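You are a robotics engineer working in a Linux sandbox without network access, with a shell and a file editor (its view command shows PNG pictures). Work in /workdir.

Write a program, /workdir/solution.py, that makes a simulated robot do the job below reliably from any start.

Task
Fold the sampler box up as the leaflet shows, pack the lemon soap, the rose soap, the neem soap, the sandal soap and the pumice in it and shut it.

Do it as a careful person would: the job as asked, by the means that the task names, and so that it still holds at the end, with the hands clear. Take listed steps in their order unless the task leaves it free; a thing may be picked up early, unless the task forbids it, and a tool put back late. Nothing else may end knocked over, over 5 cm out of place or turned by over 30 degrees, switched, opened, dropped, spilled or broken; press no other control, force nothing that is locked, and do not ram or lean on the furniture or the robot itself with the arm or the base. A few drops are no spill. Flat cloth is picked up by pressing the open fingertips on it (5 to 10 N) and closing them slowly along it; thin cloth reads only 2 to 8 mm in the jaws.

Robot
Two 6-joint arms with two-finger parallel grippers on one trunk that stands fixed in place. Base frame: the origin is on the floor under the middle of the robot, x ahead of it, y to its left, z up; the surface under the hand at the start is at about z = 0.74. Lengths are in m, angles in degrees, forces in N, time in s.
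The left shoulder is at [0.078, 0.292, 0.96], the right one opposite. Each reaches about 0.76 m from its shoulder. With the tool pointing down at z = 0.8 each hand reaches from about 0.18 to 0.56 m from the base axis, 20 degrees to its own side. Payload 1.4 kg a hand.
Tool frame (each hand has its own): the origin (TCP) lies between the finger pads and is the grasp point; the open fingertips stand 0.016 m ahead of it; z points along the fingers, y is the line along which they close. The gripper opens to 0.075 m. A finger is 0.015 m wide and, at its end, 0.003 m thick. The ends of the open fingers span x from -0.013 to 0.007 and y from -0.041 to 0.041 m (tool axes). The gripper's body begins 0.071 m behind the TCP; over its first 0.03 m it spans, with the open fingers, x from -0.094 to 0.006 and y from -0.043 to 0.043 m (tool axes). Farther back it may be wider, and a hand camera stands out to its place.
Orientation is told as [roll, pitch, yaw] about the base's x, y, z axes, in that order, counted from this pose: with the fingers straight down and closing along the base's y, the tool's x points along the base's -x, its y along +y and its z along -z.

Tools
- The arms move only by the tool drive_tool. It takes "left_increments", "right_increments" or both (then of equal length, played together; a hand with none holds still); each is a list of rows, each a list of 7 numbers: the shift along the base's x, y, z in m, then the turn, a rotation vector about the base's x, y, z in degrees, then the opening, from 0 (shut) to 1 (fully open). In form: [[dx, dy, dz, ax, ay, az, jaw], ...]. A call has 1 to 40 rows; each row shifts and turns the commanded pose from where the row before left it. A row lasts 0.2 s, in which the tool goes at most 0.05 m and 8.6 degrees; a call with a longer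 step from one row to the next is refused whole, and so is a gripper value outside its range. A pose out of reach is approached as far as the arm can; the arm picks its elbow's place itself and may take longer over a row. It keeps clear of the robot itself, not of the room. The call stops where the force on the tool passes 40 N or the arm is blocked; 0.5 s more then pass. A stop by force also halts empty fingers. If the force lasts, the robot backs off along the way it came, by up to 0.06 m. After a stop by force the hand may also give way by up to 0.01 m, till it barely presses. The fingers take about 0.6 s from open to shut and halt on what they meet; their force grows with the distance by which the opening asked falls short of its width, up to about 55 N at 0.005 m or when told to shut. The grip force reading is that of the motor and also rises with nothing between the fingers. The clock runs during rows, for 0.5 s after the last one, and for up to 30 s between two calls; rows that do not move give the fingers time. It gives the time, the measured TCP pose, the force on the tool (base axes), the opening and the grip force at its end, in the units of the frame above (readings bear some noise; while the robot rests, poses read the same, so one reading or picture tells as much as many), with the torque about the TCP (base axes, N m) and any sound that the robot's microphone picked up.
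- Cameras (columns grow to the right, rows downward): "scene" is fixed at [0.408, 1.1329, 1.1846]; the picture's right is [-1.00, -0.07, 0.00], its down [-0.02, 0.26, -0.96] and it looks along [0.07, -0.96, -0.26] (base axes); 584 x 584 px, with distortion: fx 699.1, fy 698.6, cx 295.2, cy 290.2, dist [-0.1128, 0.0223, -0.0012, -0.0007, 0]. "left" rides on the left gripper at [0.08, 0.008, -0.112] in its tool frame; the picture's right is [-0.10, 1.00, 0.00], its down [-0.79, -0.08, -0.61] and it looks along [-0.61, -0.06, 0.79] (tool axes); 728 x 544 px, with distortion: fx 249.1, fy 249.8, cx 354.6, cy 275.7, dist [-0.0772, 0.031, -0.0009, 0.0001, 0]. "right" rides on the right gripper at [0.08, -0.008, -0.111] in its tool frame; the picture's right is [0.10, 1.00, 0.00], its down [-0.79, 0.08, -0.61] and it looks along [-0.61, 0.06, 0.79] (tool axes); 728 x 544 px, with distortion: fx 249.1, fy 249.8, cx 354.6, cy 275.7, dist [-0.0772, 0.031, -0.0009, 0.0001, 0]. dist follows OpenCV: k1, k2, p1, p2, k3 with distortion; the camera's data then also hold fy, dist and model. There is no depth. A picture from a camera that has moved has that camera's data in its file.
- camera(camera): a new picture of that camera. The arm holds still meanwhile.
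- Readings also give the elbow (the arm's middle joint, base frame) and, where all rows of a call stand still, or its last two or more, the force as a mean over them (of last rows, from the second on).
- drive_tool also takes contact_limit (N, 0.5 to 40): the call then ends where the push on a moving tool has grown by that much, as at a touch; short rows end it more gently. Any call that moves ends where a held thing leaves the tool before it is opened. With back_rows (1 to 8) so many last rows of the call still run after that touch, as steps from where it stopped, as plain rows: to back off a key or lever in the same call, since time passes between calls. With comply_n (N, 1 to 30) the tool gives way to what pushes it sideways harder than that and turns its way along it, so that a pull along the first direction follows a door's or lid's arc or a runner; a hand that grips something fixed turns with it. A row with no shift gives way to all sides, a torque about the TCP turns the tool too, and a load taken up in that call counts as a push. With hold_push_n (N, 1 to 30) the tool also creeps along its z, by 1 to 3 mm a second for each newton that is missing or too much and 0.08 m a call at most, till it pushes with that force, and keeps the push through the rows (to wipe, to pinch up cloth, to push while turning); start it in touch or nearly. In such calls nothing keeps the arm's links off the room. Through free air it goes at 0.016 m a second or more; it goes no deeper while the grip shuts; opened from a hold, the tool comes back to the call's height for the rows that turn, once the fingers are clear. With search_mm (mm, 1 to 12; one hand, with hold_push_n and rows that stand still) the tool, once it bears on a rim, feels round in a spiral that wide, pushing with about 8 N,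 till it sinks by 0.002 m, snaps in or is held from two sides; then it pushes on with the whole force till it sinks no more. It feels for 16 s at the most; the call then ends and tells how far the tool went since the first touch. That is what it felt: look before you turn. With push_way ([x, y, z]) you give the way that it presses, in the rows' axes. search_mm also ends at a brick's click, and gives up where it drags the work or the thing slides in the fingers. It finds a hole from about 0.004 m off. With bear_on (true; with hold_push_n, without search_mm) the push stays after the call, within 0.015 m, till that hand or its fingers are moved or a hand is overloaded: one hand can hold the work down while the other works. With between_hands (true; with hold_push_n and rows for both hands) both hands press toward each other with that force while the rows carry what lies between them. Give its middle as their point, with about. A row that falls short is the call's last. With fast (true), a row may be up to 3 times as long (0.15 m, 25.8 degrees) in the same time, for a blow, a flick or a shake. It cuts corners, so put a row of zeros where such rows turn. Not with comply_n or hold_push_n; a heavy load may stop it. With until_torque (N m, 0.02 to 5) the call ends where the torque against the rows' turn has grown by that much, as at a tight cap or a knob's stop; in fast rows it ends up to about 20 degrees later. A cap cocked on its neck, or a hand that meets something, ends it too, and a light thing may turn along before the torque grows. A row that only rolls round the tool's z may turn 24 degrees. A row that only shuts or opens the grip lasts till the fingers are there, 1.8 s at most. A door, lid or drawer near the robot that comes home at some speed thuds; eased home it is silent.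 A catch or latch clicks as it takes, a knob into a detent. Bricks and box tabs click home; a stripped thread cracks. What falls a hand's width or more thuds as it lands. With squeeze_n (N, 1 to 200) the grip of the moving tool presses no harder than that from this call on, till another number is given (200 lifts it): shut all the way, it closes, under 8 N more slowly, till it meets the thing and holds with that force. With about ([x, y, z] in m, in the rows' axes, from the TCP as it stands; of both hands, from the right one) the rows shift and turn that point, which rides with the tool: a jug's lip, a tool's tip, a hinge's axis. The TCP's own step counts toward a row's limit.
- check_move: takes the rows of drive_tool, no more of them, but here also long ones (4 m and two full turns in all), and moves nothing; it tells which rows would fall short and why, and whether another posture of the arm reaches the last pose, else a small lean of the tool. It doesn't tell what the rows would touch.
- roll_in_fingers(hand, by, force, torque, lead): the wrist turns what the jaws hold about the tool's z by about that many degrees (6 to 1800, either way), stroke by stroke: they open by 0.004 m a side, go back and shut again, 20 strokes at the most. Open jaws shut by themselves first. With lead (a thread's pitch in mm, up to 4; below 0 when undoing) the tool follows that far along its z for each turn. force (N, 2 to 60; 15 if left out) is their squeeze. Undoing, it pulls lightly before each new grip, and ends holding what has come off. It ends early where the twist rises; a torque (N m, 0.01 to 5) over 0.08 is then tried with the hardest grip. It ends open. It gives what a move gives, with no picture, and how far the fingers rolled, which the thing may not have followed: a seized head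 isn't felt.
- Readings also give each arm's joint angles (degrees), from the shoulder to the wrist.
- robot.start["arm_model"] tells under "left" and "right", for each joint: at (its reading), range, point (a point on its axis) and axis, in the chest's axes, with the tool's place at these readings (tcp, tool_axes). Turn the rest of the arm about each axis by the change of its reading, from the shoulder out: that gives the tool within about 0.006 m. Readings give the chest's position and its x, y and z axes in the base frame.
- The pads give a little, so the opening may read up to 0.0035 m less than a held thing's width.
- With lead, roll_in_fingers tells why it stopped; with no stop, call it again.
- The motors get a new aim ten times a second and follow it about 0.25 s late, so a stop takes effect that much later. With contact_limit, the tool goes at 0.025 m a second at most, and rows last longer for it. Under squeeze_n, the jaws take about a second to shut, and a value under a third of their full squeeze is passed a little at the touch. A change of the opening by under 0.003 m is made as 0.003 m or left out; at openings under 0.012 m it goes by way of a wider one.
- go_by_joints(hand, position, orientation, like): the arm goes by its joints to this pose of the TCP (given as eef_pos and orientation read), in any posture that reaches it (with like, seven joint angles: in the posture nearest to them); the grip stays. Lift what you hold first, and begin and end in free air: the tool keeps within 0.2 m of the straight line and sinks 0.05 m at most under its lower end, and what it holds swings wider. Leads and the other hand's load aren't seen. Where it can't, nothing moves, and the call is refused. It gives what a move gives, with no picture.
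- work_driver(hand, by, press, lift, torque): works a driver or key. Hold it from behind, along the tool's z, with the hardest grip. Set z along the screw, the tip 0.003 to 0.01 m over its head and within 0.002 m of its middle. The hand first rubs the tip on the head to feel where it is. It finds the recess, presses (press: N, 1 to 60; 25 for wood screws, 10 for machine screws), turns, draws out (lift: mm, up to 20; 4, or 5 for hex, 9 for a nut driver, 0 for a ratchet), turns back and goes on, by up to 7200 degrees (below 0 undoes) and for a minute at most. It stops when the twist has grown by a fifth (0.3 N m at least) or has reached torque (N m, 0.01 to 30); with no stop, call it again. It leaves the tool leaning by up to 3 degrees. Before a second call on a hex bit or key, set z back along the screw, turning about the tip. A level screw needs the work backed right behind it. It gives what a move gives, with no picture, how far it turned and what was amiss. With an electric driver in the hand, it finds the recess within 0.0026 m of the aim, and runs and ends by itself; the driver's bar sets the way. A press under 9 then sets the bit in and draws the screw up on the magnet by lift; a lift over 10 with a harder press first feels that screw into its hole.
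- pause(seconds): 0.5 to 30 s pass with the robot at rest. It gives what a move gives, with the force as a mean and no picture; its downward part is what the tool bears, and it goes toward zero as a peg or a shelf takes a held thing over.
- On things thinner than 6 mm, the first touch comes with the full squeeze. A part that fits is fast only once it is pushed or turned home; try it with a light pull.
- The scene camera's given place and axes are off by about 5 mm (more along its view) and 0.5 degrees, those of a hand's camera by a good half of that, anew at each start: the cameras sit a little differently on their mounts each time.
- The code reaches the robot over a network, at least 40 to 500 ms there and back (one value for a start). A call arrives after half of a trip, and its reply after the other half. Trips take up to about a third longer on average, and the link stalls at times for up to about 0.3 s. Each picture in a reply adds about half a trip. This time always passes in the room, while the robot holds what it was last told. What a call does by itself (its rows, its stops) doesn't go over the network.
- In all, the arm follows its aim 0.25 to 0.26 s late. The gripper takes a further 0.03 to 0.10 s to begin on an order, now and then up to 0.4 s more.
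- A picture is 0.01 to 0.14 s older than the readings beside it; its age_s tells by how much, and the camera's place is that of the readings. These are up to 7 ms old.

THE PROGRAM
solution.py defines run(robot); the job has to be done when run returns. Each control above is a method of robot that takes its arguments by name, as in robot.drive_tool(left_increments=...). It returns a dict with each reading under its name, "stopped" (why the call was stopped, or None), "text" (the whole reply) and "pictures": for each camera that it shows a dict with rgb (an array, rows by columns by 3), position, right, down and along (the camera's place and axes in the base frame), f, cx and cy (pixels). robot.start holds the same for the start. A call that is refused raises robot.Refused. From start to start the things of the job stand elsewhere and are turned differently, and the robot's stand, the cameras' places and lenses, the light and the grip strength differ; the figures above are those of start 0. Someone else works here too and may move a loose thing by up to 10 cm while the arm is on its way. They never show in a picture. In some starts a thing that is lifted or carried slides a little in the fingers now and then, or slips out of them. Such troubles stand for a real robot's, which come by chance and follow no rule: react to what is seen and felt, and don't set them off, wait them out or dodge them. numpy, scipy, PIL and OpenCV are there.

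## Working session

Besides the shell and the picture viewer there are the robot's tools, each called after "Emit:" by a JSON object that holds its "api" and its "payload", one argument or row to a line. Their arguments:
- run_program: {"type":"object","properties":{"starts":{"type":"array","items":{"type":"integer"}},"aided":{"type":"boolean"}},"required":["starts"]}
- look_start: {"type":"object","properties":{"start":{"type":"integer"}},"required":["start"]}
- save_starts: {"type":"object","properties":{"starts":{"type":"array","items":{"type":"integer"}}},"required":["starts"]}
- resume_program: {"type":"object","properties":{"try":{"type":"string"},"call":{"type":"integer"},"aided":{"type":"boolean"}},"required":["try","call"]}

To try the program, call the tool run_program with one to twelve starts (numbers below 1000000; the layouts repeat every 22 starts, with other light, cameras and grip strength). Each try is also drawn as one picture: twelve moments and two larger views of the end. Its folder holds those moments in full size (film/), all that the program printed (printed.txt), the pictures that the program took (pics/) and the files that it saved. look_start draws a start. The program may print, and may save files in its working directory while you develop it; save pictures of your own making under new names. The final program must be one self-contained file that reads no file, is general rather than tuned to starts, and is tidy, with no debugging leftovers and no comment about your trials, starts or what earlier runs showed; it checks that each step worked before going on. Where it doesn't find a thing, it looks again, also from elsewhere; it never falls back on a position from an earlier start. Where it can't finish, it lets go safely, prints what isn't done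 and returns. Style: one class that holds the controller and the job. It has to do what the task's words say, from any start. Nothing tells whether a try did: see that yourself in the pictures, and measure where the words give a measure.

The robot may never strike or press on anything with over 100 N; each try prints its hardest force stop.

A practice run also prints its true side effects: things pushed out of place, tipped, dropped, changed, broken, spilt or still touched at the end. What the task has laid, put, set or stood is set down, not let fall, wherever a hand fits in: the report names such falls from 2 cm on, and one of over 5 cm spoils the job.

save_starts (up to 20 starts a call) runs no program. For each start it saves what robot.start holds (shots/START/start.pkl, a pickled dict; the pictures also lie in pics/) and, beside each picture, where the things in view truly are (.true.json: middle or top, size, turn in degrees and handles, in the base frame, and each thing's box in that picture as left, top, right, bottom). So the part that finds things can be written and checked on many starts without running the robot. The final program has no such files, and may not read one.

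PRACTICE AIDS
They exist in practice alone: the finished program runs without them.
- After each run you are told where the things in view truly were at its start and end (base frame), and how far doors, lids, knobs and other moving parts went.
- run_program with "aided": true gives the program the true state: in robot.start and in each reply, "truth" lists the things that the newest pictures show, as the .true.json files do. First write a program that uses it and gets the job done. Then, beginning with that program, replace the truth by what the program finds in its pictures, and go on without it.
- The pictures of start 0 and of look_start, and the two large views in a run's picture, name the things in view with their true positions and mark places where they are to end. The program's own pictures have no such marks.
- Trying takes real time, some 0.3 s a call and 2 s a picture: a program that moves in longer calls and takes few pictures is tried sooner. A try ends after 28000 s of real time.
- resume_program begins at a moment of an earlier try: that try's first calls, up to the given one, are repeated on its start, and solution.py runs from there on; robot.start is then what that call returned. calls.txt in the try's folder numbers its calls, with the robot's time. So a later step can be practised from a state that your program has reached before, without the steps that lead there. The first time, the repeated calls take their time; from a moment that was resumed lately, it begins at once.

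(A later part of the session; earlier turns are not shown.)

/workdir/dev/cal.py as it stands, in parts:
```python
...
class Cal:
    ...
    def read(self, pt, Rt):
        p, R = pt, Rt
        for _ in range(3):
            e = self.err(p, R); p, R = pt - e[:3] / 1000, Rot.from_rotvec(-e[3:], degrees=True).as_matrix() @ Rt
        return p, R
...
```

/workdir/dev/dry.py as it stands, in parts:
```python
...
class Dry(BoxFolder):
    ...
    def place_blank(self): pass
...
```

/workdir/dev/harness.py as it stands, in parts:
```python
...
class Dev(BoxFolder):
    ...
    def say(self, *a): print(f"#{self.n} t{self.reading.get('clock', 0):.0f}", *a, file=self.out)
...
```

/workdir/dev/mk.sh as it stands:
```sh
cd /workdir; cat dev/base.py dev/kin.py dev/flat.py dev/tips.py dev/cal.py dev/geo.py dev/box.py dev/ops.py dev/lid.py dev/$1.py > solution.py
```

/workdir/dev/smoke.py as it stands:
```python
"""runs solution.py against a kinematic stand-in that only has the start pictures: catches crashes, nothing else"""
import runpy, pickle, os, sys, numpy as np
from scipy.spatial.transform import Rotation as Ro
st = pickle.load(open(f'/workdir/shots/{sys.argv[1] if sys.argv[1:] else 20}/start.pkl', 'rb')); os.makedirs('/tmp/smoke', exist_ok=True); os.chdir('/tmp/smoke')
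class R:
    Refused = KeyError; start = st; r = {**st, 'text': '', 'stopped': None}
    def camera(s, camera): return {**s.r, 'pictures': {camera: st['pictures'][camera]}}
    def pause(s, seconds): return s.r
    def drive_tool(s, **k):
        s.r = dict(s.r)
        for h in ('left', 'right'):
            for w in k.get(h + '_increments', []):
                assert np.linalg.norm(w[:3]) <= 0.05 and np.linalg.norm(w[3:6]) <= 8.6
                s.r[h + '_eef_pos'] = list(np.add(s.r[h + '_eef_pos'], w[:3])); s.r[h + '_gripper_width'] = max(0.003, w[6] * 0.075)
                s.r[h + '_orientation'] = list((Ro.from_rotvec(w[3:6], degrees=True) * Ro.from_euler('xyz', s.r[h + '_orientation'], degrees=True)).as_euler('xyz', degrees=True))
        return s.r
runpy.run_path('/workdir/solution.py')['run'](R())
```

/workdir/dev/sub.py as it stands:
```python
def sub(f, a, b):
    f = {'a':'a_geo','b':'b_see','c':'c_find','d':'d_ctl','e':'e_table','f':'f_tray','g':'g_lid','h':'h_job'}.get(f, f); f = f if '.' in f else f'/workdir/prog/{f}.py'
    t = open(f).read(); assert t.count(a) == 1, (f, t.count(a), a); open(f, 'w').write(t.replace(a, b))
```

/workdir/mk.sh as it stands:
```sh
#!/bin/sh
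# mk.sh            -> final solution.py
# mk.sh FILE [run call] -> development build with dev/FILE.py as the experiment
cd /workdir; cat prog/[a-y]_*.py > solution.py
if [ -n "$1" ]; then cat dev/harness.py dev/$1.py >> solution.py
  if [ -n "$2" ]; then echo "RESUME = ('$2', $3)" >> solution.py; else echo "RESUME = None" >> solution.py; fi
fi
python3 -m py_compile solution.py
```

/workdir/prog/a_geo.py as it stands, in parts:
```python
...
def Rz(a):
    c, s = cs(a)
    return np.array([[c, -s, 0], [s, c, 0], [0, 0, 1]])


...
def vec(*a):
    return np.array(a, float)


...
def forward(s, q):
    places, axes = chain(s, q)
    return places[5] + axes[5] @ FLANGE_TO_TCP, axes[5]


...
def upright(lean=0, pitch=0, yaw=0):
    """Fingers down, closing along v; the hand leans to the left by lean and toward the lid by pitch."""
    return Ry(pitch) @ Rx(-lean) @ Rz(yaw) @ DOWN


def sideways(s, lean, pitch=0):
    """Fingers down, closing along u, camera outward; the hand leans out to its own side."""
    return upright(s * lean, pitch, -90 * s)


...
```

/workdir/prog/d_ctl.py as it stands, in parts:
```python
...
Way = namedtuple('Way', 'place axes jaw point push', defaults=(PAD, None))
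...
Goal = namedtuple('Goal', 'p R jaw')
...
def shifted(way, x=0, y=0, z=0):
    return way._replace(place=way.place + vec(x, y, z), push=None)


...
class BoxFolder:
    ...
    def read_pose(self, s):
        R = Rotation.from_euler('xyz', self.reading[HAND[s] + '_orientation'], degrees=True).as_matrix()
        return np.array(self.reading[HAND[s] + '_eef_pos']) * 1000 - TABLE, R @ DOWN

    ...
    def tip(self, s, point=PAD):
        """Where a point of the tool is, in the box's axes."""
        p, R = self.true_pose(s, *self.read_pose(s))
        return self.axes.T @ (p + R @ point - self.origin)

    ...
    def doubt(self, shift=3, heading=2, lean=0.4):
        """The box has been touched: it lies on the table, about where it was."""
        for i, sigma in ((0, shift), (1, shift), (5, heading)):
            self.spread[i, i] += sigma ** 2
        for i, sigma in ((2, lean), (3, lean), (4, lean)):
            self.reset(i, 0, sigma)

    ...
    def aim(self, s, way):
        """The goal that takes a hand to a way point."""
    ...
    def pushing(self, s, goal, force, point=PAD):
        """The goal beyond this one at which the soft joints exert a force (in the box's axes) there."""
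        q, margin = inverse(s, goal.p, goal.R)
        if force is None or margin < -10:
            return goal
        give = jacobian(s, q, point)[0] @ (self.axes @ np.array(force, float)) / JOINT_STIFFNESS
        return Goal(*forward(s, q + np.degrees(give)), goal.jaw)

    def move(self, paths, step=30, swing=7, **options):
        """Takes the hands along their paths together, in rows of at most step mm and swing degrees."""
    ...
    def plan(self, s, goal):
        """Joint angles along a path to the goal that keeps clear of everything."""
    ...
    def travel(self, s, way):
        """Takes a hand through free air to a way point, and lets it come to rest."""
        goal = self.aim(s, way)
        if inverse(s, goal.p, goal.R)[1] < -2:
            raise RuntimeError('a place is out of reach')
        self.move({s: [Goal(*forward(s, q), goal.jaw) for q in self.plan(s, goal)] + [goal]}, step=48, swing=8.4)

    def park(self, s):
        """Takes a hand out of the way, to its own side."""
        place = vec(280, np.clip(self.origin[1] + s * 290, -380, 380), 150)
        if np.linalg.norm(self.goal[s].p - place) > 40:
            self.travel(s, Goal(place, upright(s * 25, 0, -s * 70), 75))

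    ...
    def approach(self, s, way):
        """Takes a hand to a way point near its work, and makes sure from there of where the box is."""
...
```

```bash
cd /workdir && cat prog/h_job.py; cat prog/e_table.py
```

```text
    def press_lid(self):
        """Presses the lid's front edge down with two fingertips."""
        s, way = -self.far, Way(vec(-35, 0, 49), upright(), 60)
        self.park(-s)
        self.approach(s, shifted(way, z=90))
        self.expect('lid', 92, 6)
        self.move({s: [shifted(way, z=30), shifted(way, z=10), way._replace(push=-3 * EZ)]}, step=6)
        self.pause(3)
        self.move({s: [shifted(way, z=12)]}, step=3)
        self.rise(s, 80)
        self.inspect(s)

    # ------------------------------------------------------------ the job

    def let_go(self):
        """Sets down what the hands hold, opens them and draws them back."""
        for s in SIDES:
            goal = Goal(*self.read_pose(s), 0)
            self.goal[s] = goal._replace(jaw=self.goal[s].jaw)
            with suppress(RuntimeError, self.robot.Refused):
                if self.held.get(s) and self.width(s) > 12:
                    self.move({s: [goal._replace(p=goal.p + (8 - self.tip(s)[2]) * EZ)]}, contact_limit=8)
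            self.soaps.pop(self.held.pop(s, None), None)
            with suppress(RuntimeError, self.robot.Refused):
                if self.tip(s)[2] < 200 and np.abs(self.tip(s)[:2]).max() < 200 or self.tip(s)[2] < 60:
                    self.unpinch(s, max(self.width(s) + 12, 25 * (self.width(s) > 1.2)))
        self.doubt(6, 3, 1)

    def achieve(self, what, done, act, tries=4):
        """Acts until a step is seen to be done."""
        for _ in range(tries):
            if done():
                return
            try:
                act()
            except (RuntimeError, self.robot.Refused) as trouble:
                print(f'Trouble while trying to {what}: {trouble}')
                self.let_go()
                with suppress(RuntimeError, self.robot.Refused):
                    self.inspect(-self.far)
        if not done():
            raise RuntimeError(f'could not {what}')

    def steps(self):
        """The job: for each step what it is, how to tell that it is done, and how to do it."""
        yield 'find the box', lambda: self.work_y is not None, self.survey
        yield 'make room', lambda: len(self.soaps) == len(SOAPS) and not self.in_the_way(self.work_y), self.clear_way, 12
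        for s in SIDES:
            yield f'fold the {HAND[s]} side up', lambda: self.folded(('side', s), 83), lambda: self.raise_side(s)
        for s in SIDES:
            for end in SIDES:
                yield f'fold a {HAND[s]} ear in', lambda: self.folded(('ear', s, end), 78), lambda: self.fold_ear(s, end)
        yield 'crease the front wall', lambda: self.folded('front', 11), self.crease_front
        yield 'lock the front wall', lambda: self.locked, self.lock_front
        yield 'fold the lid', lambda: all(map(self.wing_in, SIDES)) and self.folded('flap', 40), self.fold_lid
        yield 'pack the soaps and the pumice', lambda: len(self.packed) == len(SOAPS), self.pack_next, 20
        yield 'shut the lid', lambda: self.folded('lid', 78), self.shut_lid
        yield 'press the lid home', lambda: self.folded('lid', 88), self.press_lid

    def work(self):
        try:
            for step in self.steps():
                self.achieve(*step)
        except RuntimeError as trouble:
            print(f'Not done: I {trouble}, nor what comes after that.')
        for s in SIDES:
            with suppress(RuntimeError, self.robot.Refused):
                self.park(s)


def run(robot):
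    BoxFolder(robot).work()
    # ------------------------------------------------------------ the table

    def find_box(self):
        """Finds the box with the scene camera, else with a hand's camera."""
        if not any(self.recover(self.picture(s), np.arange(-180, 180, 6)) for s in (0, *SIDES)):
            raise RuntimeError('the box is not to be seen')
        self.reframe()

    def survey(self):
        """Looks at the blank from several postures of each hand, which tells the arms' errors, and maps the table."""
        self.find_box()
        views = [self.look(s) for s in (*SIDES, 0)]
        middle = np.clip(self.origin, (340, -90, 0), (370, 90, 0))
        for s in sorted(SIDES, key=lambda s: s * self.read_pose(s)[0][1]):
            self.park(-s)
            for place, R in (((-20, s * 170, 210), upright(0, 5)), ((20, s * 110, 170), upright(0, -25)),
                             ((-10, s * 40, 80), upright(0, 5)), ((-20, s * 30, 130), upright(s * 5, -5, -s * 70)),
                             ((0, s * 40, 80), sideways(s, 38))):
                self.travel(s, Goal(middle + place, R, 75))
                views.append(self.look(s))
        self.map_table([self.aimed(view) for view in views + [self.look(0)] if view])

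    def map_table(self, views):
        """Finds the soaps, the table's near and left edges, and how far each spot is from other things."""
        for name in SOAPS:
            found = [soap for soap in (find_soap(view, name) for view in views) if soap]
            votes = [sum(b.match - 0.6 for b in found if np.linalg.norm(a.place - b.place) < 25) for a in found]
            agreed = [soap for soap, vote in zip(found, votes) if vote > 0.8 * max(votes)]
            if agreed:
                self.soaps[name] = max(agreed, key=lambda soap: soap.whole + soap.match - 0.1 * soap.blur)
        places = np.array([self.origin] + [soap.place for soap in self.soaps.values()])
        near, left = places[:, 0].min(), places[:, 1].max()
        self.near_edge = near - table_reach(views, vec(near, self.origin[1], 0), -EX)
        self.left_edge = left + table_reach(views, vec(self.near_edge + 240, left, 0), EY)
        bare = np.any([bare_table(view) for view in views], 0) | (distance_to(footprint(self.things())) < 19)
        self.clutter = distance_to(~bare & (self.on_table() > 20))
        self.work_y = min(np.arange(-95, 96, 10.0), key=self.trouble_at)
        self.far = 1 if self.work_y < 0 else -1

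    def on_table(self):
        """How far each spot of the map lies inside the table's edges."""
        return np.minimum(GRID[..., 0] - self.near_edge, self.left_edge - GRID[..., 1])

    def stage_x(self, stage, y):
        """How far out the box stands for a stage: clear of the robot, on the table, short of what stands behind it."""
        wanted, least, overhang = {'walls': (358, 350, 107), 'front': (398, 378, 102), 'lid': (378, 368, 76)}[stage]
        while wanted > least and lookup(self.clutter, vec(wanted, y, 0) + BLANK[BLANK[:, 0] > 200]).min() < 10:
            wanted -= 2
        return max(wanted, min(self.near_edge + overhang, 385 if stage == 'walls' else 440))

    def slide_poses(self, x, y, shares):
        """The box's origin and axes at these shares of its way to a place, lid away from the robot."""
        start, end = self.origin + 52 * self.axes[:, 0], vec(x + 52, y, 0)
        turns = [(t, Rz(wrap(self.state[5]) * (1 - t))) for t in shares]
        return [(start + t * (end - start) - 52 * R[:, 0], R) for t, R in turns]

    def off_work_area(self, y):
        """How far each spot of the map is from where the blank and the fingers will pass."""
        first, last = self.stage_x('walls', y), self.stage_x('front', y)
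        solids = [origin + BLANK @ R.T for origin, R in self.slide_poses(first, y, np.linspace(0, 1, 25))]
        solids += [vec(last, y, 0) + BLANK, cuboid((first - 140, last + 120), (y - 150, y + 150), (0,))]
        return distance_to(footprint(solids))

    def in_the_way(self, y):
        area = self.off_work_area(y)
        return [name for name, soap in self.soaps.items()
                if lookup(area, soap_corners(soap)).min() < (10, 3, 3, 0)[min(3, self.laid_aside.count(name))]]

    def trouble_at(self, y):
        """How awkward it would be to fold the box at this y."""
        x, far_out = self.stage_x('walls', y), self.stage_x('front', y)
        flank = np.array([vec(x + u, y + s * 150, 0) for u in range(-110, 240, 10) for s in SIDES])
        cramped = max(0, y + 150 - self.left_edge) + max(0, 15 - lookup(self.clutter, flank).min())
        stretched = max(0, abs(y) - 70 + 1.5 * (x - 358)) + 0.3 * max(0, 35 - abs(y))
        trouble, area = 10 * cramped + 4 * max(0, 398 - far_out) + stretched, self.off_work_area(y)
        for name in self.in_the_way(y):
            spot, cost = self.free_spot(name, 1 if self.soaps[name].place[1] > y else -1, area)
            area = np.minimum(area, np.linalg.norm(GRID - spot, axis=2) - 25)
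            trouble += 20 + 0.15 * cost
        return trouble

    def drag_blank(self):
        """Slides the flat blank toward its place under a fingertip of each hand, and turns it by up to 60 degrees."""
        def carried(way):
            return [on((self.axes.T @ (origin - self.origin), self.axes.T @ R), way)._replace(axes=way.axes)
                    for origin, R in poses]

        share = min(1, 60 / max(abs(wrap(self.state[5])), 1))
        poses = self.slide_poses(self.stage_x('walls', self.work_y), self.work_y, np.linspace(0, share, 9))
        across, obstacles, paths = poses[4][1].T @ EY, self.things()[len(PANELS):], {}
        for s in SIDES:
            postures = [self.axes.T @ upright(s * lean, -pitch) for lean in (20, 30, 40) for pitch in (0, 15, 28)]
            options = [carried(Way(s * 100 * across + 3 * EZ, R, 0, lowest_tip(R))) for R in postures]
            paths[s] = max(options, key=lambda path: min(5, *(self.ease(s, way, obstacles) for way in path[::8])))
        self.park(-1)
        for s in SIDES:
            self.approach(s, shifted(paths[s][0], z=70))
        ahead = {s: unit(path[-1].place - path[-2].place) for s, path in paths.items()}
        self.move({s: [shifted(path[0], z=9)] for s, path in paths.items()})
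        self.move({s: [path[0]._replace(push=-9 * EZ)] for s, path in paths.items()}, step=3)
        self.move({s: [way._replace(push=-9 * EZ) for way in path[2:] + [shifted(path[-1], *15 * ahead[s]), path[-1]]]
                   for s, path in paths.items()}, step=12)
        self.move({s: [path[-1], shifted(path[-1], z=70)] for s, path in paths.items()})
        self.state[:2], self.state[5] = poses[-1][0][:2], wrap(self.state[5]) * (1 - share)
        self.doubt(10, 5)
        self.reframe()

    def place_blank(self):
        """Brings the blank to where its side walls are folded."""
        for _ in range(7):
            shift = np.abs(self.origin[:2] - (self.stage_x('walls', self.work_y), self.work_y))
            if abs(wrap(self.state[5])) < 6 and shift[0] < 13 and shift[1] < 20:
                return
            s = max(SIDES, key=lambda s: self.angle('side', s))
            if self.folded(('side', s), 55):
                self.grip_side(s, 'walls', 0, 5)
                self.unpinch(s)
            else:
                self.drag_blank()
            if not (self.look(s) or self.look(0)):
                self.find_box()
        raise RuntimeError('the box does not slide to its place')

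    # ------------------------------------------------------------ the soaps

    def seek(self, name):
        """Looks for a soap with the scene camera, then with each hand from above."""
        for s, x, y in ((0, 0, 0), (1, 340, 190), (-1, 340, -230), (1, 400, 60), (-1, 400, -100), (0, 0, 0)):
            if s:
                self.park(-s)
                self.travel(s, Goal(vec(x, y, 220), upright(0, 5 if x < 380 else -25), 75))
            if self.spot(s, name):
                return
        raise RuntimeError(f'the {name} is not to be seen')

    def spot(self, s, name):
        """Notes where a new picture shows a soap, and whether that is in the box."""
        view = self.picture(s)
        if self.learn(view):
            self.reframe()
        soap = find_soap(self.aimed(view), name)
        if soap:
            self.soaps[name] = soap
            u, v, _ = self.axes.T @ (soap.place - self.origin)
            self.packed.pop(name, None)
            if self.angle('inner') > 80 and abs(u) < 48 and abs(v) < 66:
                free = set(SLOTS) - set(self.packed.values())
                self.packed[name] = min(free, key=lambda slot: math.dist(slot[:2], (u, v)))
        return soap

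    def at_soap(self, grip, place, yaw, slack=16):
        """The hand round a soap that lies at a place of the table."""
        size = self.soaps[grip.name].size
        place = vec(*place[:2], place[2] + size[2] / 2 - 7)
        return Way(self.axes.T @ (place - self.origin), self.axes.T @ Rz(yaw) @ upright(0, -grip.pitch),
                   size[0 if grip.by_ends else 1] + slack, vec(-4, 0, 9))

    def ease(self, s, way, obstacles):
        """How easily a hand gets to a way point, by its reach and by what it has to keep clear of. Below 0: not."""
        q, margin = inverse(s, *self.aim(s, way)[:2])
        if margin < 4:
            return margin - 24
        solids = self.arm(s, q, way.jaw)
        points = np.vstack(solids)
        aside = lookup(self.clutter, points[points[:, 2] < 48]).min(initial=12)
        return min(margin - 4, clearance(solids, obstacles, 12) - 2, clearance(solids, [BEAM], 30) - 20,
                   np.vstack(solids[10:])[:, 2].min() - 22, 0.7 * aside + 1)

    def grips(self, name):
        """The ways to take a soap where it lies."""
        soap, obstacles = self.soaps[name], self.things(but=name)
        grips = [Grip(0, s, name, bool(k % 2), soap.yaw + 90 * k, pitch)
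                 for s in SIDES for k in range(4) for pitch in (5, 14, 22, 32, 40)]
        return [grip._replace(ease=min(self.ease(grip.s, shifted(self.at_soap(grip, soap.place, grip.yaw), z=z), obstacles)
                                       for z in (0, 40))) for grip in grips]

    def pick(self, grip):
        """Looks at the soap from close by, takes it and lifts it a little."""
        s, name, soap = grip.s, grip.name, self.soaps[grip.name]
        self.park(-s)
        self.travel(s, backed(self.at_soap(grip, soap.place, grip.yaw), 60)._replace(jaw=75))
        seen = self.spot(s, name)
        if not seen:
            del self.soaps[name]
        if not seen or np.linalg.norm(seen.place - soap.place) > 20 or abs(wrap(seen.yaw - soap.yaw, 180)) > 20:
            raise RuntimeError(f'the {name} has been moved')
        way = self.at_soap(grip, seen.place, grip.yaw + wrap(seen.yaw - soap.yaw, 180))
        self.move({s: [backed(way, 26), backed(way, 22)]})
        self.move({s: [way]}, step=10)
        self.move({s: [way._replace(jaw=0)]}, squeeze_n=18)
        if abs(self.width(s) - (way.jaw - 17.5)) > 5:
            raise RuntimeError(f'the fingers missed the {name}')
        self.held[s] = name
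        self.rise(s, 32)

    def check_hold(self, s):
        if self.width(s) < 12:
            name = self.held.pop(s)
            del self.soaps[name]
            raise RuntimeError(f'the {name} has slipped out')

    def put(self, grip, way, height):
        """Carries the soap to a way point, sets it down and looks whether it lies there."""
        s, shut = grip.s, way._replace(jaw=0)
        self.check_hold(s)
        self.travel(s, shifted(shut, z=height))
        self.check_hold(s)
        self.move({s: [shifted(shut, z=10)]}, step=20)
        self.move({s: [shifted(shut, z=-1)]}, step=5)
        del self.held[s]
        self.move({s: [way, way, shifted(way, z=25), shifted(way, z=70), shifted(way, z=75)._replace(jaw=75)]}, squeeze_n=200)
        if not self.spot(s, grip.name):
            del self.soaps[grip.name]

    def free_spot(self, name, s, area):
        """The nearest spot for a soap that a hand reaches well, clear of an area and of all else; and its cost."""
        others = distance_to(footprint(self.things(but=name)))
        room = np.min([self.clutter - 45, 3 * (self.on_table() - 36), others - 50, area - 38, GRID[..., 0] - 255], 0)
        reach = np.linalg.norm(GRID[..., :2] - (60, s * 300), axis=2)
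        cost = np.linalg.norm(GRID - self.soaps[name].place, axis=2) + 4 * np.maximum(0, reach - 420)
        cost += 40 * np.maximum(0, -room) - 2 * np.minimum(room, 12) + 4 * np.maximum(0, 220 - reach)
        return GRID[np.unravel_index(cost.argmin(), cost.shape)], cost.min()

    def shift_soap(self, name, area):
        """Lays a soap out of an area, where it is easy to take."""
        soap = self.soaps[name]
        grip = max(self.grips(name), key=lambda grip: grip.ease - 0.05 * grip.pitch + 0.01 * grip.s * soap.place[1])
        if grip.ease < -1:
            return self.pull_in(name)
        spot, obstacles = self.free_spot(name, grip.s, area)[0] + (0, 0, soap.place[2]), self.things(but=name)
        yaw = max((0, -30 * grip.s, -90 * grip.s, 30 * grip.s),
                  key=lambda yaw: min(5, self.ease(grip.s, self.at_soap(grip, spot, yaw), obstacles)))
        self.pick(grip)
        self.put(grip, self.at_soap(grip, spot, yaw), 32)

    def pull_in(self, name):
        """Draws a soap nearer under a fingertip."""
        def way(s, pitch, roll, pulled=0, up=0, push=None):
            out = unit((self.soaps[name].place - vec(60, s * 300, 0)) * (1, 1, 0))
            R = Rz(math.degrees(math.atan2(out[1], out[0]))) @ upright(0, -pitch, roll)
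            place = self.soaps[name].place * (1, 1, 2) - (5 + pulled) * out + up * EZ
            push = push and self.axes.T @ (-push[0] * out - push[1] * EZ)
            return Way(self.axes.T @ (place - self.origin), self.axes.T @ R, 0, lowest_tip(R), push)

        obstacles = self.things(but=name)
        postures = [(s, pitch, roll) for pitch in (20, 30, 40, 48, 55) for s in SIDES for roll in (0, 60, -60, 90, -90)]
        posture = max(postures, key=lambda posture: min(4, self.ease(posture[0], way(*posture), obstacles)))
        s = posture[0]
        self.park(-s)
        self.travel(s, way(*posture, 60, 50)._replace(jaw=75))
        if not self.spot(s, name):
            del self.soaps[name]
            return
        self.move({s: [way(*posture, 30, 30), way(*posture, 0, 14)]})
        self.move({s: [way(*posture, push=(0, 7)), way(*posture, 10, push=(3, 7)), way(*posture, 85, push=(3, 7)),
                       way(*posture, 85)]}, step=10)
        self.move({s: [way(*posture, 125, 55)._replace(jaw=75)]})
        if not self.spot(s, name):
            del self.soaps[name]

    def find_soaps(self):
        for name in SOAPS:
            if name not in self.soaps:
                self.seek(name)

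    def clear_way(self):
        """Lays aside the soaps that lie where the box is to be folded."""
        self.find_soaps()
        for name in self.in_the_way(self.work_y)[:1]:
            self.shift_soap(name, self.off_work_area(self.work_y))
            self.laid_aside.append(name)

    def pack_next(self):
        """Packs the soap that is easiest to pack, or else lays one where it will be easy."""
        def in_slot(grip, slot):
            place = self.origin + self.axes @ vec(*slot[:2], 3 + self.soaps[grip.name].place[2])
            return self.at_soap(grip, place, self.state[5], 4)

        self.find_soaps()
        loose = [name for name in SOAPS if name not in self.packed]
        grips = [grip for name in loose for grip in self.grips(name) if grip.ease > 0]
        free, box = [slot for slot in SLOTS if slot not in self.packed.values()], box_solids(self.state)
        choices = [(min(grip.ease, 3 + 2 * self.ease(grip.s, in_slot(grip, slot), box)), grip, slot)
                   for grip in grips for slot in free if slot[2] == grip.by_ends]
        ease, grip, slot = max(choices, default=(-1, None, None))
        if ease > 0:
            self.pick(grip)
            self.put(grip, in_slot(grip, slot), 62)
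        elif loose:
            self.shift_soap(max(grips).name if grips else loose[0], distance_to(footprint(box)) - 25)
```

```bash
cd /workdir && sed -n 1,95p dev/ops.py | cut -c1-220; grep -h "stopped in" runs/076_start7/log.txt | head -2 | cut -c1-500; cat dev/dry.py | cut -c1-200 | head -80
```

```text
NAME = {1: 'left', -1: 'right'}
cs = lambda a: (np.cos(np.radians(a)), np.sin(np.radians(a)))
def side_ori(s, tilt=30, lean=0): return Ry(lean) @ ori(-90 * s, tilt, 90 * s)
def finger_pts(side, w):
    zs = np.arange(16, -57, -2.); Z = [f[0] for f in FINGER][::-1]; a, b, t = [np.interp(zs, Z, [f[i] for f in FINGER][::-1]) for i in (1, 2, 3)]
    return np.vstack([np.c_[x, side * (w / 2 + y), zs - 16] for x in (a, b) for y in (0 * t, t)])
TIP0 = np.array([0, 0, 0.016])
class Ops(Exp):
    def ang(self, n): return self.truth[n]['now']
    def hold(self, s, u, v, tilt=30, f=20):
        g = NAME[s]; R = side_ori(s, tilt); off = np.array([0.004, 0, 0.016]); self.frame()
        self.home(g, [u, v, 85], R, 0); self.mv({g: [([u, v, 20], R, 0, off), ([u, v, 3], R, 0, off)]}, False)
        self.H = lambda fu=0, fv=0, fz=f: ([u, v, 2], R, 0, off, [fu, fv, -fz])
        self.mv({g: [self.H(0, -s * 2)]}, step=0.006); self.frame()
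    def unhold(self, s):
        p, R, j, off, f = self.H(); self.mv({NAME[s]: [([p[0], p[1], 3], R, 0, off), ([p[0], p[1], 85], R, 0, off)]}, False)
    def park(self, s, z=130): self.home(NAME[s], [0, s * 200, z], side_ori(s, 20))
    def wall(self, s):
        h, g = NAME[s], NAME[-s]; H = self.H; off = np.array([-0.002, -s * 0.0025, 0.016]); N = 11
        W = lambda d, z, R, fi=0, fz=0: ([0, s * d, z], R, 0, off, [0, -s * fi, fz])
        def E(a, R, fi, fz, r=49, dz=0):
            c, n = cs(a); return W(81.5 + r * c + 1.5 * n, 1.5 + r * n - 1.5 * c + dz, R, fi, fz)
        T = lambda t: ori(0, t, 90 * s)
        self.home(h, [0, s * 137, 70], T(0), 0); self.mv({h: [W(136, 20, T(0)), W(136, 5, T(0))]}, False); self.mv({h: [W(134, -1, T(0))]}, False, step=0.004)
        self.mv({h: [W(130.5, 0, T(0), 3, -2), W(130.5, 0, T(0), N, -3)], g: [H(), H(0, s * N * 0.8)]}, False, step=0.004)
        self.mv({h: [E(a, T(-t), N, z) for a, t, z in [(8, 3, 2), (15, 6, 2), (22, 9, 1), (28, 12, 0)]]}, step=0.003)
        self.mv({h: [W(138, 16, T(0)), W(138, 1.5, T(10))], g: [H()]}, step=0.01)
        self.mv({h: [E(7, T(10), 3, 0, dz=-5)] + [E(a, T(10), 8, 1, dz=-5) for a in (10, 20, 30, 40)], g: [H(), H(0, s * 6)]}, False, step=0.004)
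        self.mv({h: [E(50, T(10), 6, 0, dz=-5), E(60, T(10), 5, 0, dz=-6), E(75, T(10), 4, 0, dz=-8), E(85, T(15), 4, 0, dz=-11)] + [E(a, T(20), 4 * cs(a)[1], 4 * cs(a)[0], 38) for a in (100, 112, 124, 136)], g: [H(0, s 
        self.mv({h: [E(a, T(20), 8 * cs(a)[1], 8 * cs(a)[0], 38) for a in (144, 152, 161)]}, step=0.003)
        self.pause(8)
        self.mv({h: [E(a, T(20), 0, 0, 38) for a in (140, 120, 100, 80, 60)] + [W(110, 70, T(10))], g: [H()]}, step=0.015)
    def ear(self, s, e, top=152):
        h, g = NAME[s], NAME[-s]; self.frame(); near = e < 0
        def W(b, w, z, r, tilt=0, twist=0, f=1.5, lean=0):
            c, n = cs(b); d, nn = np.array([e * c, -s * n, 0]), np.array([e * n, s * c, 0]); R = ori(s * twist * near, tilt, 90 * s)
            P = finger_pts(-s, w) @ R.T; z0 = z - P[0, 2]; P = P[P[:, 2] + z0 < 50]
            k = np.exp(-(P @ nn - (P @ nn).min()) / 1.0); sup = k @ P / k.sum()
            p = np.array([e * 61, s * (81.5 + lean), 0]) + r * d + 1.5 * nn - sup
            return ([p[0], p[1], z0], R, w / 75, TIP0, list(-f * nn))
        b0 = min(0, self.ang(f"{h} {'front' if e < 0 else 'back'} ear")); a = W(b0 - 20, 0, 14, 45, 25, 50, 0, 1)
        self.home(h, [a[0][0], a[0][1] + s * 10, 70], a[1], 0); self.mv({h: [a]}, False)
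        self.mv({h: [W(b0, 0, 14, 45, 25, 50, 0.5), W(0, 0, 14, 45, 25, 50, 1), W(15, 0, 14, 45, 25, 50, 1.5), W(30, 0, 14, 45, 25, 50, 1.5), W(45, 0, 20, 42, 20, 50)]}, step=0.006)
        wid = lambda b, r=40: r * cs(b)[1] + 3
        self.mv({h: [W(60, 20, 30, 40, 10, 35), W(75, 52, 33, 40, 0, 15, 2), W(90, 58, 33, 40, f=2.5), W(105, 56, 33, 40, f=2.5), W(118, 48, 33, 40, f=2.5)]}, step=0.008)
        def Q(u, w, f=0): return ([e * u, s * (82 - w / 2), 33], R0, w / 75, TIP0, [-e * f, 0, 0])
        edge = 17 if near else 5
        self.mv({h: [Q(61 + edge - 26, wid(130), 3), Q(61 + edge - 30, wid(140), 3)]}, step=0.005)
        u = e * self.tip(h, TIP0)[0]; d = 61 + edge - u; w = 4 + d * np.tan(np.radians(180 - top)); print('   d', round(d, 1), 'w', round(w, 1))
        self.mv({h: [Q(61 + edge - 30, w, 3)]}, step=0.005); self.pause(6)
        self.mv({h: [Q(61 + edge - 28, 28), Q(61 + edge - 20, 38), Q(61 + edge - 14, 50)]}, False, step=0.012); p, R = self.cmd[h]; self.drive({h: [(p + [0, 0, 0.045], R, None)]}, quiet=True); print(self.angles())
    def pinch(self, s, u=-20, r=22, pitch=0, a=None):
        """take side wall s between the fingers; returns a waypoint maker"""
        g = NAME[s]; self.frame(); a = self.ang(NAME[s] + ' side') if a is None else a; c, n = cs(a)
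        R = Rx(-s * (90 - a)) @ Ry(pitch) @ R0; P = lambda r: np.array([u, s * (81.5 + r * c), 1.5 + r * n])
        self.home(g, P(85), R, 0.45); self.mv({g: [(P(r), R, 0.45, TIPC)]}, False); self.mv({g: [(P(r), R, 0, TIPC)]}, squeeze_n=200)
        def G(tip=0, cu=0, f=(0, 0, 0), jaw=0, d=(0, 0, 0), r=r):
            T = Ry(tip); c0 = np.array([cu, 0, 1.5]); return (c0 + T @ (P(r) - c0) + d, T @ R, jaw, TIPC, list(f))
        self.G = G; self.H = lambda fu=0, fv=0, fz=15: G(f=(fu, fv, -fz))
    def front(self, s, a0, v=42, tilt=23):
        h, g = NAME[s], NAME[-s]; self.frame()
        d = lambda t: np.array([-cs(t)[0], cs(t)[1]]); n = lambda t: np.array([-cs(t)[1], -cs(t)[0]])
        def P(a, b, c, r): return np.array([-64.5, 1.5]) + 49.1 * d(a) + 6.6 * d(a + b) + r * d(a + b + c) + 1.5 * n(a + b + c)
        def W(p, w, f=(0, 0), lean=0): return ([p[0], s * v, p[1]], side_ori(s, tilt, lean), w / 75, np.array([0.003, s * w / 2000, 0.016]), [f[0], 0, f[1]])
        A = lambda a, f=2.5: W(P(a, 0, 0, 45.8) + [-4.7, -13], 0, -f * n(a), -max(0, min(10, (a - 30) / 2)))
        a = A(a0 - 8, 0); self.home(h, [a[0][0] - 8, s * v, 130], a[1], 0); self.mv({h: [a]}, False)
        self.mv({h: [A(a) for a in np.linspace(a0, 60, 4)]}, step=0.006)
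        self.mv({h: [A(a) for a in (70, 80)] + [W(P(90, 0, 0, 33) + [-2.5, 0], 0, (3, 0), -20)]}, step=0.006)
        B = lambda b, c, w, lean=0, r=33, f=4: W(P(90, b, c, r) + [-2.5 * (b + c < 85), 0], w, -f * n(90 + b + c), lean)
        self.mv({h: [B(15, 5, 0, -20), B(30, 10, 0, -20), B(45, 15, 10, -15), B(55, 20, 25, -5), B(65, 25, 32)]}, step=0.005)
        self.mv({h: [W([-26, 52], 32, (0, -15))]}, step=0.004)
        wid = lambda b, c: P(90, b, c, 33)[0] + 66 + 2
        self.mv({h: [W([-26, 55], 42, (0, -4), 5)] + [B(b, c, wid(b, c), f=5) for b, c in ((80, 30), (85, 40))]}, step=0.004)
        self.mv({h: [B(b, c, wid(b, c), f=0) for b, c in ((85, 55), (90, 65), (90, 75))]}, step=0.004)
        off = np.array([0.003, 0, 0.016]); R = side_ori(s, tilt)
        self.mv({h: [([-61.2, s * v, 20], R, 0, off)]}, squeeze_n=30); print(self.r[h + '_gripper_width'], self.r['text'].split('\n')[-1])
        self.mv({h: [([-61.2, s * v, 20], R, 0.4, off), ([-61.2, s * v, 90], R, 0.4, off)]}, squeeze_n=200); self.cam(h)
    def nudge(self, s, u=-25, tilt=30):
        h = NAME[s]; self.frame(); R = side_ori(s, tilt); off = np.array([-0.008, 0, 0.016]); W = lambda v, z, f=0: ([u, s * v, z], R, 0, off, [0, -s * f, 0])
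        self.home(h, [u, s * 105, 80], R, 0); self.mv({h: [W(102, 38), W(85, 38), W(80, 38, 2)]}, step=0.008); self.mv({h: [W(102, 38), W(102, 90)]})
    def sounds(self): return [l for l in self.r['text'].split('\n') if not l.startswith(('left', 'right', 'chest', 'clock'))]
    def seat(self, s, v=35, tilt=20):
        h = NAME[s]; self.frame(); R = side_ori(s, tilt); off = np.array([0.003, 0, 0.016]); W = lambda z, f=0: ([-59.5, s * v, z], R, 0, off, [0, 0, -f])
        self.mv({h: [W(75), W(58)]}, False); self.mv({h: [W(52, 18)]}, step=0.003); print(self.sounds()); self.mv({h: [W(90)]})
    def letgo(self, s, up=0.06):
        g = NAME[s]; p, R = self.pose(g); self.drive({g: [(p, R, 0.45), (p, R, 0.45), (p + [0, 0, up], R, 0.45)]}, quiet=True)
    def under(self, s, a, R, r=122, v=100, edge=117.3, f=1.5, gap=0, c0=(64.5, 1.5)):
        """closed finger against the underside of a panel at angle a"""
        c, n = cs(a); d, nn = np.array([c, 0, n]), np.array([-n, 0, c]); P = np.vstack([finger_pts(1, 0), finger_pts(-1, 0)]) @ R.T
        P = P[v + s * P[:, 1] < edge]; k = np.exp((P @ nn - (P @ nn).max()) / 0.7); sup = k @ P / k.sum()
        p = np.array([c0[0], 0, c0[1]]) + r * d - (1.5 + gap) * nn - sup
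        return ([p[0], s * v, p[2]], R, 0, TIP0, list(f * nn))
    def back(self, s):
        h, g = NAME[s], NAME[-s]; G = self.G; T = lambda p, t=50: Ry(p) @ ori(0, t, 90 * s)
        self.mv({g: [G(-a, -66, (0, 0, -2)) for a in (6, 12, 17)]}, step=0.01)
#60 t110 hold_down:12<raise_side:16 r@-103,-52,4 w0.6 F-0,-3,14 [361,-73,-7] !stops so far: 1, the hardest at 58 N | stopped in row 3 (right hand): the force on the tool passed its limit at 58 N (the readings are from after the stop); the commanded pose is now the measured one
#60 t110 TROUBLE RuntimeError('stopped in row 3 (right hand): the force on the tool passed its limit at 58 N (the readings are from after the stop); the commanded pose is now the measured one')
"""offline rehearsal of the real program: reach and clearances. usage: dry.py x0 y0 [heading]"""
exec(open('/workdir/dev/off.py').read())
def reading(P, J):
    r = {'text': '', 'stopped': None}
    for s in SIDES:
        r[HAND[s] + '_eef_pos'] = (P[s][0] + TABLE) / 1000; r[HAND[s] + '_orientation'] = Rotation.from_matrix(P[s][1] @ DOWN).as_euler('xyz', degrees=True); r[HAND[s] + '_gripper_width'] = max(J[s], 
    return r
class DryRobot:
    def __init__(r):
        r.P = {s: (vec(300, s * 200, 220), DOWN) for s in SIDES}; r.J = {s: 75 for s in SIDES}; r.start = reading(r.P, r.J); r.stats = {}; r.t = 0; r.low = []
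    def pause(r, seconds): r.t += seconds; return reading(r.P, r.J)
    def drive_tool(r, left_increments=None, right_increments=None, **k):
        rows = {s: v for s, v in ((1, left_increments), (-1, right_increments)) if v}; f = sys._getframe(1); names = []
        while f: names.append((f.f_code.co_name, f.f_lineno, ','.join(str(f.f_locals[k]) for k in ('s', 'end') if k in f.f_locals and f.f_code.co_name in OPS))); f = f.f_back
        free = any(n == 'travel' for n, *_ in names); op = next((a for a in names if a[0] in OPS), ('?', 0, '')); S = r.stats.setdefault(op[0] + (f' {op[2]} {op[1] - OPS.get(op[0], 0)}' if FINE else '
        def worst(key, v, tag=''):
            if v < S.get(key, (1e9,))[0]: S[key] = (v, f"{op[1] - OPS.get(op[0], 0)}{'t' * free}{tag}")
        for i in range(len(next(iter(rows.values())))):
            r.t += 0.2
            for s in rows: w = np.array(rows[s][i]); r.P[s] = (r.P[s][0] + w[:3] * 1000, turn(w[3:6]) @ r.P[s][1]); r.J[s] = w[6] * 75
            A = {}
            for s in SIDES:
                q, m = inverse(s, *r.P[s]); A[s] = arm_solids(s, q, *r.P[s], r.J[s])
                if s in rows:
                    worst('reach', m, HAND[s][0] + 'J%d' % (1 + np.minimum(q - JOINT_LOW, JOINT_HIGH - q).argmin())); worst('beam', clearance(A[s], [BEAM], 60), HAND[s][0]); p = np.vstack(A[s][10:]); 
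                    p = np.vstack(A[s]); r.low += list(p[p[:, 2] < 45])
                    if free: worst('box', clearance(A[s], box_solids(r.B.state), 30), HAND[s][0])
            g = clearance(A[1], A[-1], 70); worst('arms', g, pair(A[1], A[-1]) if g < min(60, S.get('arms', (60,))[0]) else '')
        r.t += 0.6; return reading(r.P, r.J)
OPS = {n: getattr(BoxFolder, n).__code__.co_firstlineno for n in 'raise_side fold_ear crease_front lock_front take_lid fold_wing hand_over fold_flap shut_lid inspect'.split()}
_wl = within_limits
def within_limits(s, goal, point):
    g = _wl(s, goal, point); f = sys._getframe(1); names = []
    while f: names.append((f.f_code.co_name, f.f_lineno)); f = f.f_back
    op = next((a for a in names if a[0] in OPS), None)
    if op and not any(n in ('travel', 'unpinch', 'rise', 'unhold') for n, _ in names):
        t = -np.linalg.norm(turn_of(g.R @ goal.R.T)); S = LAST[0].stats.setdefault(op[0] + (f' {s} {op[1] - OPS[op[0]]}' if FINE else ''), {})
        if t < S.get('tilt', (0,))[0]: S['tilt'] = (t, f'{op[1] - OPS[op[0]]}{HAND[s][0]}')
    return g
LAST = [None]
class Dry(BoxFolder):
    def look(self, s): self.spread = np.minimum(self.spread, 1); return True
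    def folded(self, fold, least): return self.angle(fold) > least
    def pushing(self, s, goal, force, point=PAD): return super().pushing(s, goal, force if PUSH else None, point)
    def place_blank(self): pass
    def stage_x(self, stage, y): return self.state[0]
    def pinch(self, s, way): self.move({s: [way._replace(jaw=0)]})
    def move(self, paths, **k):
        self.last = {**getattr(self, 'last', {}), **{s: p[-1] for s, p in paths.items()}}; super().move(paths, **k)
    def tip(self, s, point=PAD): w = self.last[s]; return w.place + w.axes @ (point - w.point)
FINE = os.environ.get('FINE'); PUSH = os.environ.get('PUSH', '0') == '1'
PARTS = ['f'] * 10 + ['body', 'motor', 'boom', 'cam', 'J5', 'link', 'fore']
def pair(A, B): g, a, b = min((gap(x, y), a, b) for x, a in zip(A, PARTS) for y, b in zip(B, PARTS)); return f':{a}/{b}'
def rehearse(x, y, h=0, far=None, only=None):
    R = LAST[0] = DryRobot(); B = R.B = Dry(R); B.state[[0, 1, 5]] = x, y, h; B.reframe(); B.near_edge = float(os.environ.get('EDGE', 200)); B.work_y = y; B.far = far or (1 if y < 0 else -1)
    def go(f, *a):
        try: f(*a)
        except RuntimeError as e: R.stats.setdefault(f.__name__, {})['ERR'] = (0, str(e))
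    def put(**k):
        for n, v in k.items(): B.state[5 + AB.index(n)] = v
    if only in (None, 'tray'):
        for s in SIDES: go(B.raise_side, s)
        for s in SIDES:
            for e in SIDES: go(B.fold_ear, s, e)
    put(sl=90, sr=90, fl=90, fr=90, bl=90, br=90)
    if only in (None, 'front'): go(B.crease_front); go(B.lock_front)
    put(F=90, T=80, I=99)
    if only in (None, 'lid'): go(B.fold_lid)
    put(B=38, L=20, P=56, wl=101, wr=101)
    if only in (None, 'shut'): go(B.shut_lid)
    return R
def report(R):
    for op, S in R.stats.items():
        t = '  '.join(f'{k} {v:.0f}@{w}' for k, (v, w) in S.items() if v < dict(tilt=-1, reach=0, beam=30, low=40, arms=45, box=10, ERR=1)[k])
        if t: print(f'  {op:18s}', t)
if __name__ == '__main__':
    for a in sys.argv[1:]:
        t0 = time.time(); a = a.split(','); R = rehearse(*map(float, a[:3]), only=a[3] if len(a) > 3 else None); print(a, 'robot %.0f s, cpu %.0f s' % (R.t, time.time() - t0)); report(R)
```

```bash
cd /workdir && grep -h "hold(" dev/e*.py | cut -c1-200 | tail -8; python3 - <<'E'
exec(open('dev/sub.py').read())
sub('h','''            goal = Goal(*self.read_pose(s), 0)
            self.goal[s] = goal._replace(jaw=self.goal[s].jaw)
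''','''            goal = Goal(*self.read_pose(s), 0)
''')
sub('d','''        self.move({s: [Goal(*forward(s, q), goal.jaw) for q in self.plan(s, goal)] + [goal]}, step=48, swing=8.4)
''','''        self.move({s: [Goal(*forward(s, q), goal.jaw) for q in self.plan(s, goal)] + [goal]}, step=48, swing=8.4)
''')
E
cat > dev/x4.py <<'E'
def experiment(D):
    s = 1
    D.place_blank()
    way = Way(vec(0, -s * 70, 2), sideways(-s, 30), 0, vec(4, 0, 16))
    D.park(s); D.approach(-s, shifted(way, z=80)); D.move({-s: [shifted(way, z=18), shifted(way, z=1)]})
    spot = D.aim(-s, way)
    brace = lambda force=0, down=22: D.pushing(-s, spot, (0, force, -down), way.point)
    D.move({-s: [brace(2 * s)]}, step=6); D.doubt(1.5, 1)
    V = {'pad': lambda l: (upright(s * l), 75, vec(-2, s * 37.5, 16)), 'back': lambda l: (upright(s * l), 0, vec(-2, -s * 2.5, 16)),
         'edge': lambda l: (sideways(s, l) @ Rz(180) if 0 else upright(s * l, 0, -90 * s), 0, vec(-8, 0, 16))}
    first = True
    for kind, lean, N in (('back', 0, 11), ('back', -8, 11), ('back', -8, 17), ('back', 8, 17), ('pad', 8, 8), ('pad', 8, 15), ('pad', 0, 15), ('pad', 16, 15)):
        R, jaw, pt = V[kind](lean)
        at = lambda v, z, n=0, up=0: Way(vec(0, s * v, z), R, jaw, pt, (0, -s * n, up))
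        try:
            D.approach(s, at(140, 35)); D.say('TRY', kind, lean, N)
            D.move({s: [at(136, 20), at(136, 5)]})
            D.move({s: [at(134, -1), at(130.5, -1, 3, -2), at(130.5, -1, N, -2)], -s: [brace(), brace(), brace(0.8 * N * s)]}, step=3)
            out = [(D.tip(s, pt).round(1)[1:].tolist(), D.T.get('sl'))]
            for z in (1, 3, 5, 7, 10):
                D.move({s: [at(130.5 - z * z / 98, z, N, 0)]}, step=3)
                out.append((D.tip(s, pt).round(1)[1:].tolist(), D.T.get('sl')))
                if s * D.tip(s, pt)[1] < 112: break
            D.say('RESULT', kind, lean, N, out)
            D.move({s: [at(134, 10), at(140, 8), at(140, 35)], -s: [brace()]}, step=10)
        except RuntimeError as e: D.say('ERR', e); break
E
sh mk.sh x4 076_start7 27 && python3 dev/smoke.py >/dev/null 2>&1; grep -c EXC /tmp/smoke/log.txt; ls runs | tail -3; ls runs/076_start7/ck
```

```text
    D.ear(1, 1); D.cam('right'); D.park(1); D.unhold(-1); D.park(-1)
    D.hold(1, 0, 45, f=14); D.ear(-1, -1); D.ear(-1, 1); D.park(-1); D.cam('right'); D.cam('scene')
    D.H = lambda: ([0, 45, 2], L, 0, off, None); D.unhold(1); D.hold(1, 25, 38, 35); H = D.H
    D.H = lambda: ([0, 45, 2], L, 0, off, None); D.unhold(1); D.park(-1); D.pinch(1, pitch=10); G = D.G
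    D.H = lambda: ([0, 45, 2], L, 0, off, None); D.unhold(1); D.park(-1); D.pinch(1, u=-10, pitch=10); G = D.G
    D = Ops(robot); D.park(-1); D.hold(1, 0, 25); D.wall(-1); D.unhold(1); D.park(1); D.park(-1); D.hold(-1, 0, -25); D.wall(1); D.unhold(-1); D.park(1)
    D.hold(-1, 0, -45); D.ear(1, -1); D.ear(1, 1); D.park(1); D.unhold(-1); D.park(-1); D.hold(1, 0, 45); D.ear(-1, -1); D.ear(-1, 1); D.park(-1); D.unhold(1); D.cam('scene')
    D.ear(1, 1); D.park(1); D.unhold(-1); D.park(-1); D.hold(1, 0, 45); D.ear(-1, -1); D.ear(-1, 1); D.park(-1); D.unhold(1); D.cam('scene')
1
076_start2
076_start21
076_start7
0.pkl
27.pkl
55.pkl
64.pkl
```

```bash
cd /workdir && grep -A12 EXC /tmp/smoke/log.txt | cut -c1-200; cat dev/smoke.py
```

```text
#29 t0 EXC Traceback (most recent call last):
  File "/workdir/solution.py", line 1905, in run
    try: experiment(D)
         ~~~~~~~~~~^^^
  File "/workdir/solution.py", line 1911, in experiment
    D.place_blank()
    ~~~~~~~~~~~~~^^
  File "/workdir/solution.py", line 1189, in place_blank
    self.drag_blank()
    ~~~~~~~~~~~~~~~^^
  File "/workdir/solution.py", line 1167, in drag_blank
    self.approach(s, shifted(paths[s][0], z=70))
    ~~~~~~~~~~~~~^^^^^^^^^^^^^^^^^^^^^^^^^^^^^^^
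"""runs solution.py against a kinematic stand-in that only has the start pictures: catches crashes, nothing else"""
import runpy, pickle, os, sys, numpy as np
from scipy.spatial.transform import Rotation as Ro
st = pickle.load(open(f'/workdir/shots/{sys.argv[1] if sys.argv[1:] else 20}/start.pkl', 'rb')); os.makedirs('/tmp/smoke', exist_ok=True); os.chdir('/tmp/smoke')
class R:
    Refused = KeyError; start = st; r = {**st, 'text': '', 'stopped': None}
    def camera(s, camera): return {**s.r, 'pictures': {camera: st['pictures'][camera]}}
    def pause(s, seconds): return s.r
    def drive_tool(s, **k):
        s.r = dict(s.r)
        for h in ('left', 'right'):
            for w in k.get(h + '_increments', []):
                assert np.linalg.norm(w[:3]) <= 0.05 and np.linalg.norm(w[3:6]) <= 8.6
                s.r[h + '_eef_pos'] = list(np.add(s.r[h + '_eef_pos'], w[:3])); s.r[h + '_gripper_width'] = max(0.003, w[6] * 0.075)
                s.r[h + '_orientation'] = list((Ro.from_rotvec(w[3:6], degrees=True) * Ro.from_euler('xyz', s.r[h + '_orientation'], degrees=True)).as_euler('xyz', degrees=True))
        return s.r
runpy.run_path('/workdir/solution.py')['run'](R())
```

Emit:
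{"api": "resume_program", "payload": {
  "try": "076_start7",
  "call": 27,
  "aided": true
}}

```text
start 7: the program ran to its end; ended at 96 s after 34 calls; force stops 1, the hardest at 40 N; side effects: sampler is still touched; picture: runs/077_start7/film.png
truly, at the start (base frame, m): sampler box middle [0.395, -0.022, 0.741], turned -103.0 degrees; lemon soap middle [0.366, 0.201, 0.749], turned -100.0 degrees; sampler box inside top [0.397, -0.022, 0.743], turned -103.0 degrees; rose soap middle [0.594, -0.285, 0.749], turned -19.0 degrees; neem soap middle [0.275, 0.199, 0.749], turned -76.0 degrees; sandal soap middle [0.308, -0.264, 0.749], turned -116.0 degrees; pumice middle [0.59, 0.183, 0.749], turned -101.0 degrees; sampler box right front ear middle [0.283, -0.104, 0.741], turned to -0.0 degrees (shut 90.0, open 0.0); sampler box right side middle [0.371, -0.125, 0.741], turned to -0.0 degrees (shut 90.0, open 0.0); sampler box left front ear middle [0.332, 0.102, 0.741], turned to -0.0 degrees (shut 90.0, open 0.0); sampler box front wall middle [0.308, -0.001, 0.741], turned to -0.0 degrees (shut 90.0, open 0.0); sampler box left side middle [0.42, 0.082, 0.741], turned to -0.0 degrees (shut 90.0, open 0.0); sampler box wall top middle [0.281, 0.005, 0.741], turned to -0.0 degrees (shut 90.0, open 0.0); sampler box inner wall middle [0.254, 0.012, 0.741], turned to 0.0 degrees (shut 90.0, open 0.0); sampler box right back ear middle [0.457, -0.145, 0.741], turned to 0.0 degrees (shut 90.0, open 0.0); sampler box back wall middle [0.482, -0.042, 0.741], turned to -0.0 degrees (shut 90.0, open 0.0)
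truly, at the end (base frame, m): sampler box middle [0.362, -0.07, 0.742], turned -96.0 degrees; lemon soap middle [0.366, 0.201, 0.749], turned -100.0 degrees; sampler box inside top [0.363, -0.07, 0.743], turned -96.0 degrees; rose soap middle [0.594, -0.285, 0.749], turned -19.0 degrees; neem soap middle [0.275, 0.199, 0.749], turned -76.0 degrees; sandal soap middle [0.308, -0.264, 0.749], turned -116.0 degrees; pumice middle [0.59, 0.183, 0.749], turned -101.0 degrees; sampler box left side middle [0.372, 0.035, 0.741], turned to -0.0 degrees (shut 90.0, open 0.0); sampler box right side middle [0.351, -0.176, 0.742], turned to 0.7 degrees (shut 90.0, open 0.0); sampler box left front ear middle [0.282, 0.044, 0.742], turned to 0.0 degrees (shut 90.0, open 0.0); sampler box right front ear middle [0.261, -0.167, 0.742], turned to 0.0 degrees (shut 90.0, open 0.0); sampler box left back ear middle [0.46, 0.027, 0.742], turned to 0.1 degrees (shut 90.0, open 0.0); sampler box right back ear middle [0.44, -0.184, 0.742], turned to 0.1 degrees (shut 90.0, open 0.0); sampler box front wall middle [0.273, -0.062, 0.742], turned to 0.0 degrees (shut 90.0, open 0.0); sampler box back wall middle [0.45, -0.079, 0.742], turned to 0.0 degrees (shut 90.0, open 0.0); sampler box wall top middle [0.245, -0.059, 0.742], turned to -0.0 degrees (shut 90.0, open 0.0)
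truly, parts that move: sampler box right front ear turns from 90 (shut) to 0 (open) degrees: -0 at the start, -0 to -0 on the way, 0 at the end; sampler box right side turns from 90 (shut) to 0 (open) degrees: -0 at the start, -0 to 0.7 on the way, 0.7 at the end; sampler box left front ear turns from 90 (shut) to 0 (open) degrees: -0 at the start, -0 to -0 on the way, 0 at the end; sampler box front wall turns from 90 (shut) to 0 (open) degrees: -0 at the start, -0 to -0 on the way, 0 at the end; sampler box left side turns from 90 (shut) to 0 (open) degrees: -0 at the start, -0 to 8.3 on the way, -0 at the end; sampler box wall top turns from 90 (shut) to 0 (open) degrees: -0 at the start, -0 to -0 on the way, -0 at the end; sampler box inner wall turns from 90 (shut) to 0 (open) degrees: 0 at the start, 0 to 0 on the way, -0 at the end; sampler box right back ear turns from 90 (shut) to 0 (open) degrees: 0 at the start, 0 to 0.1 on the way, 0.1 at the end
```

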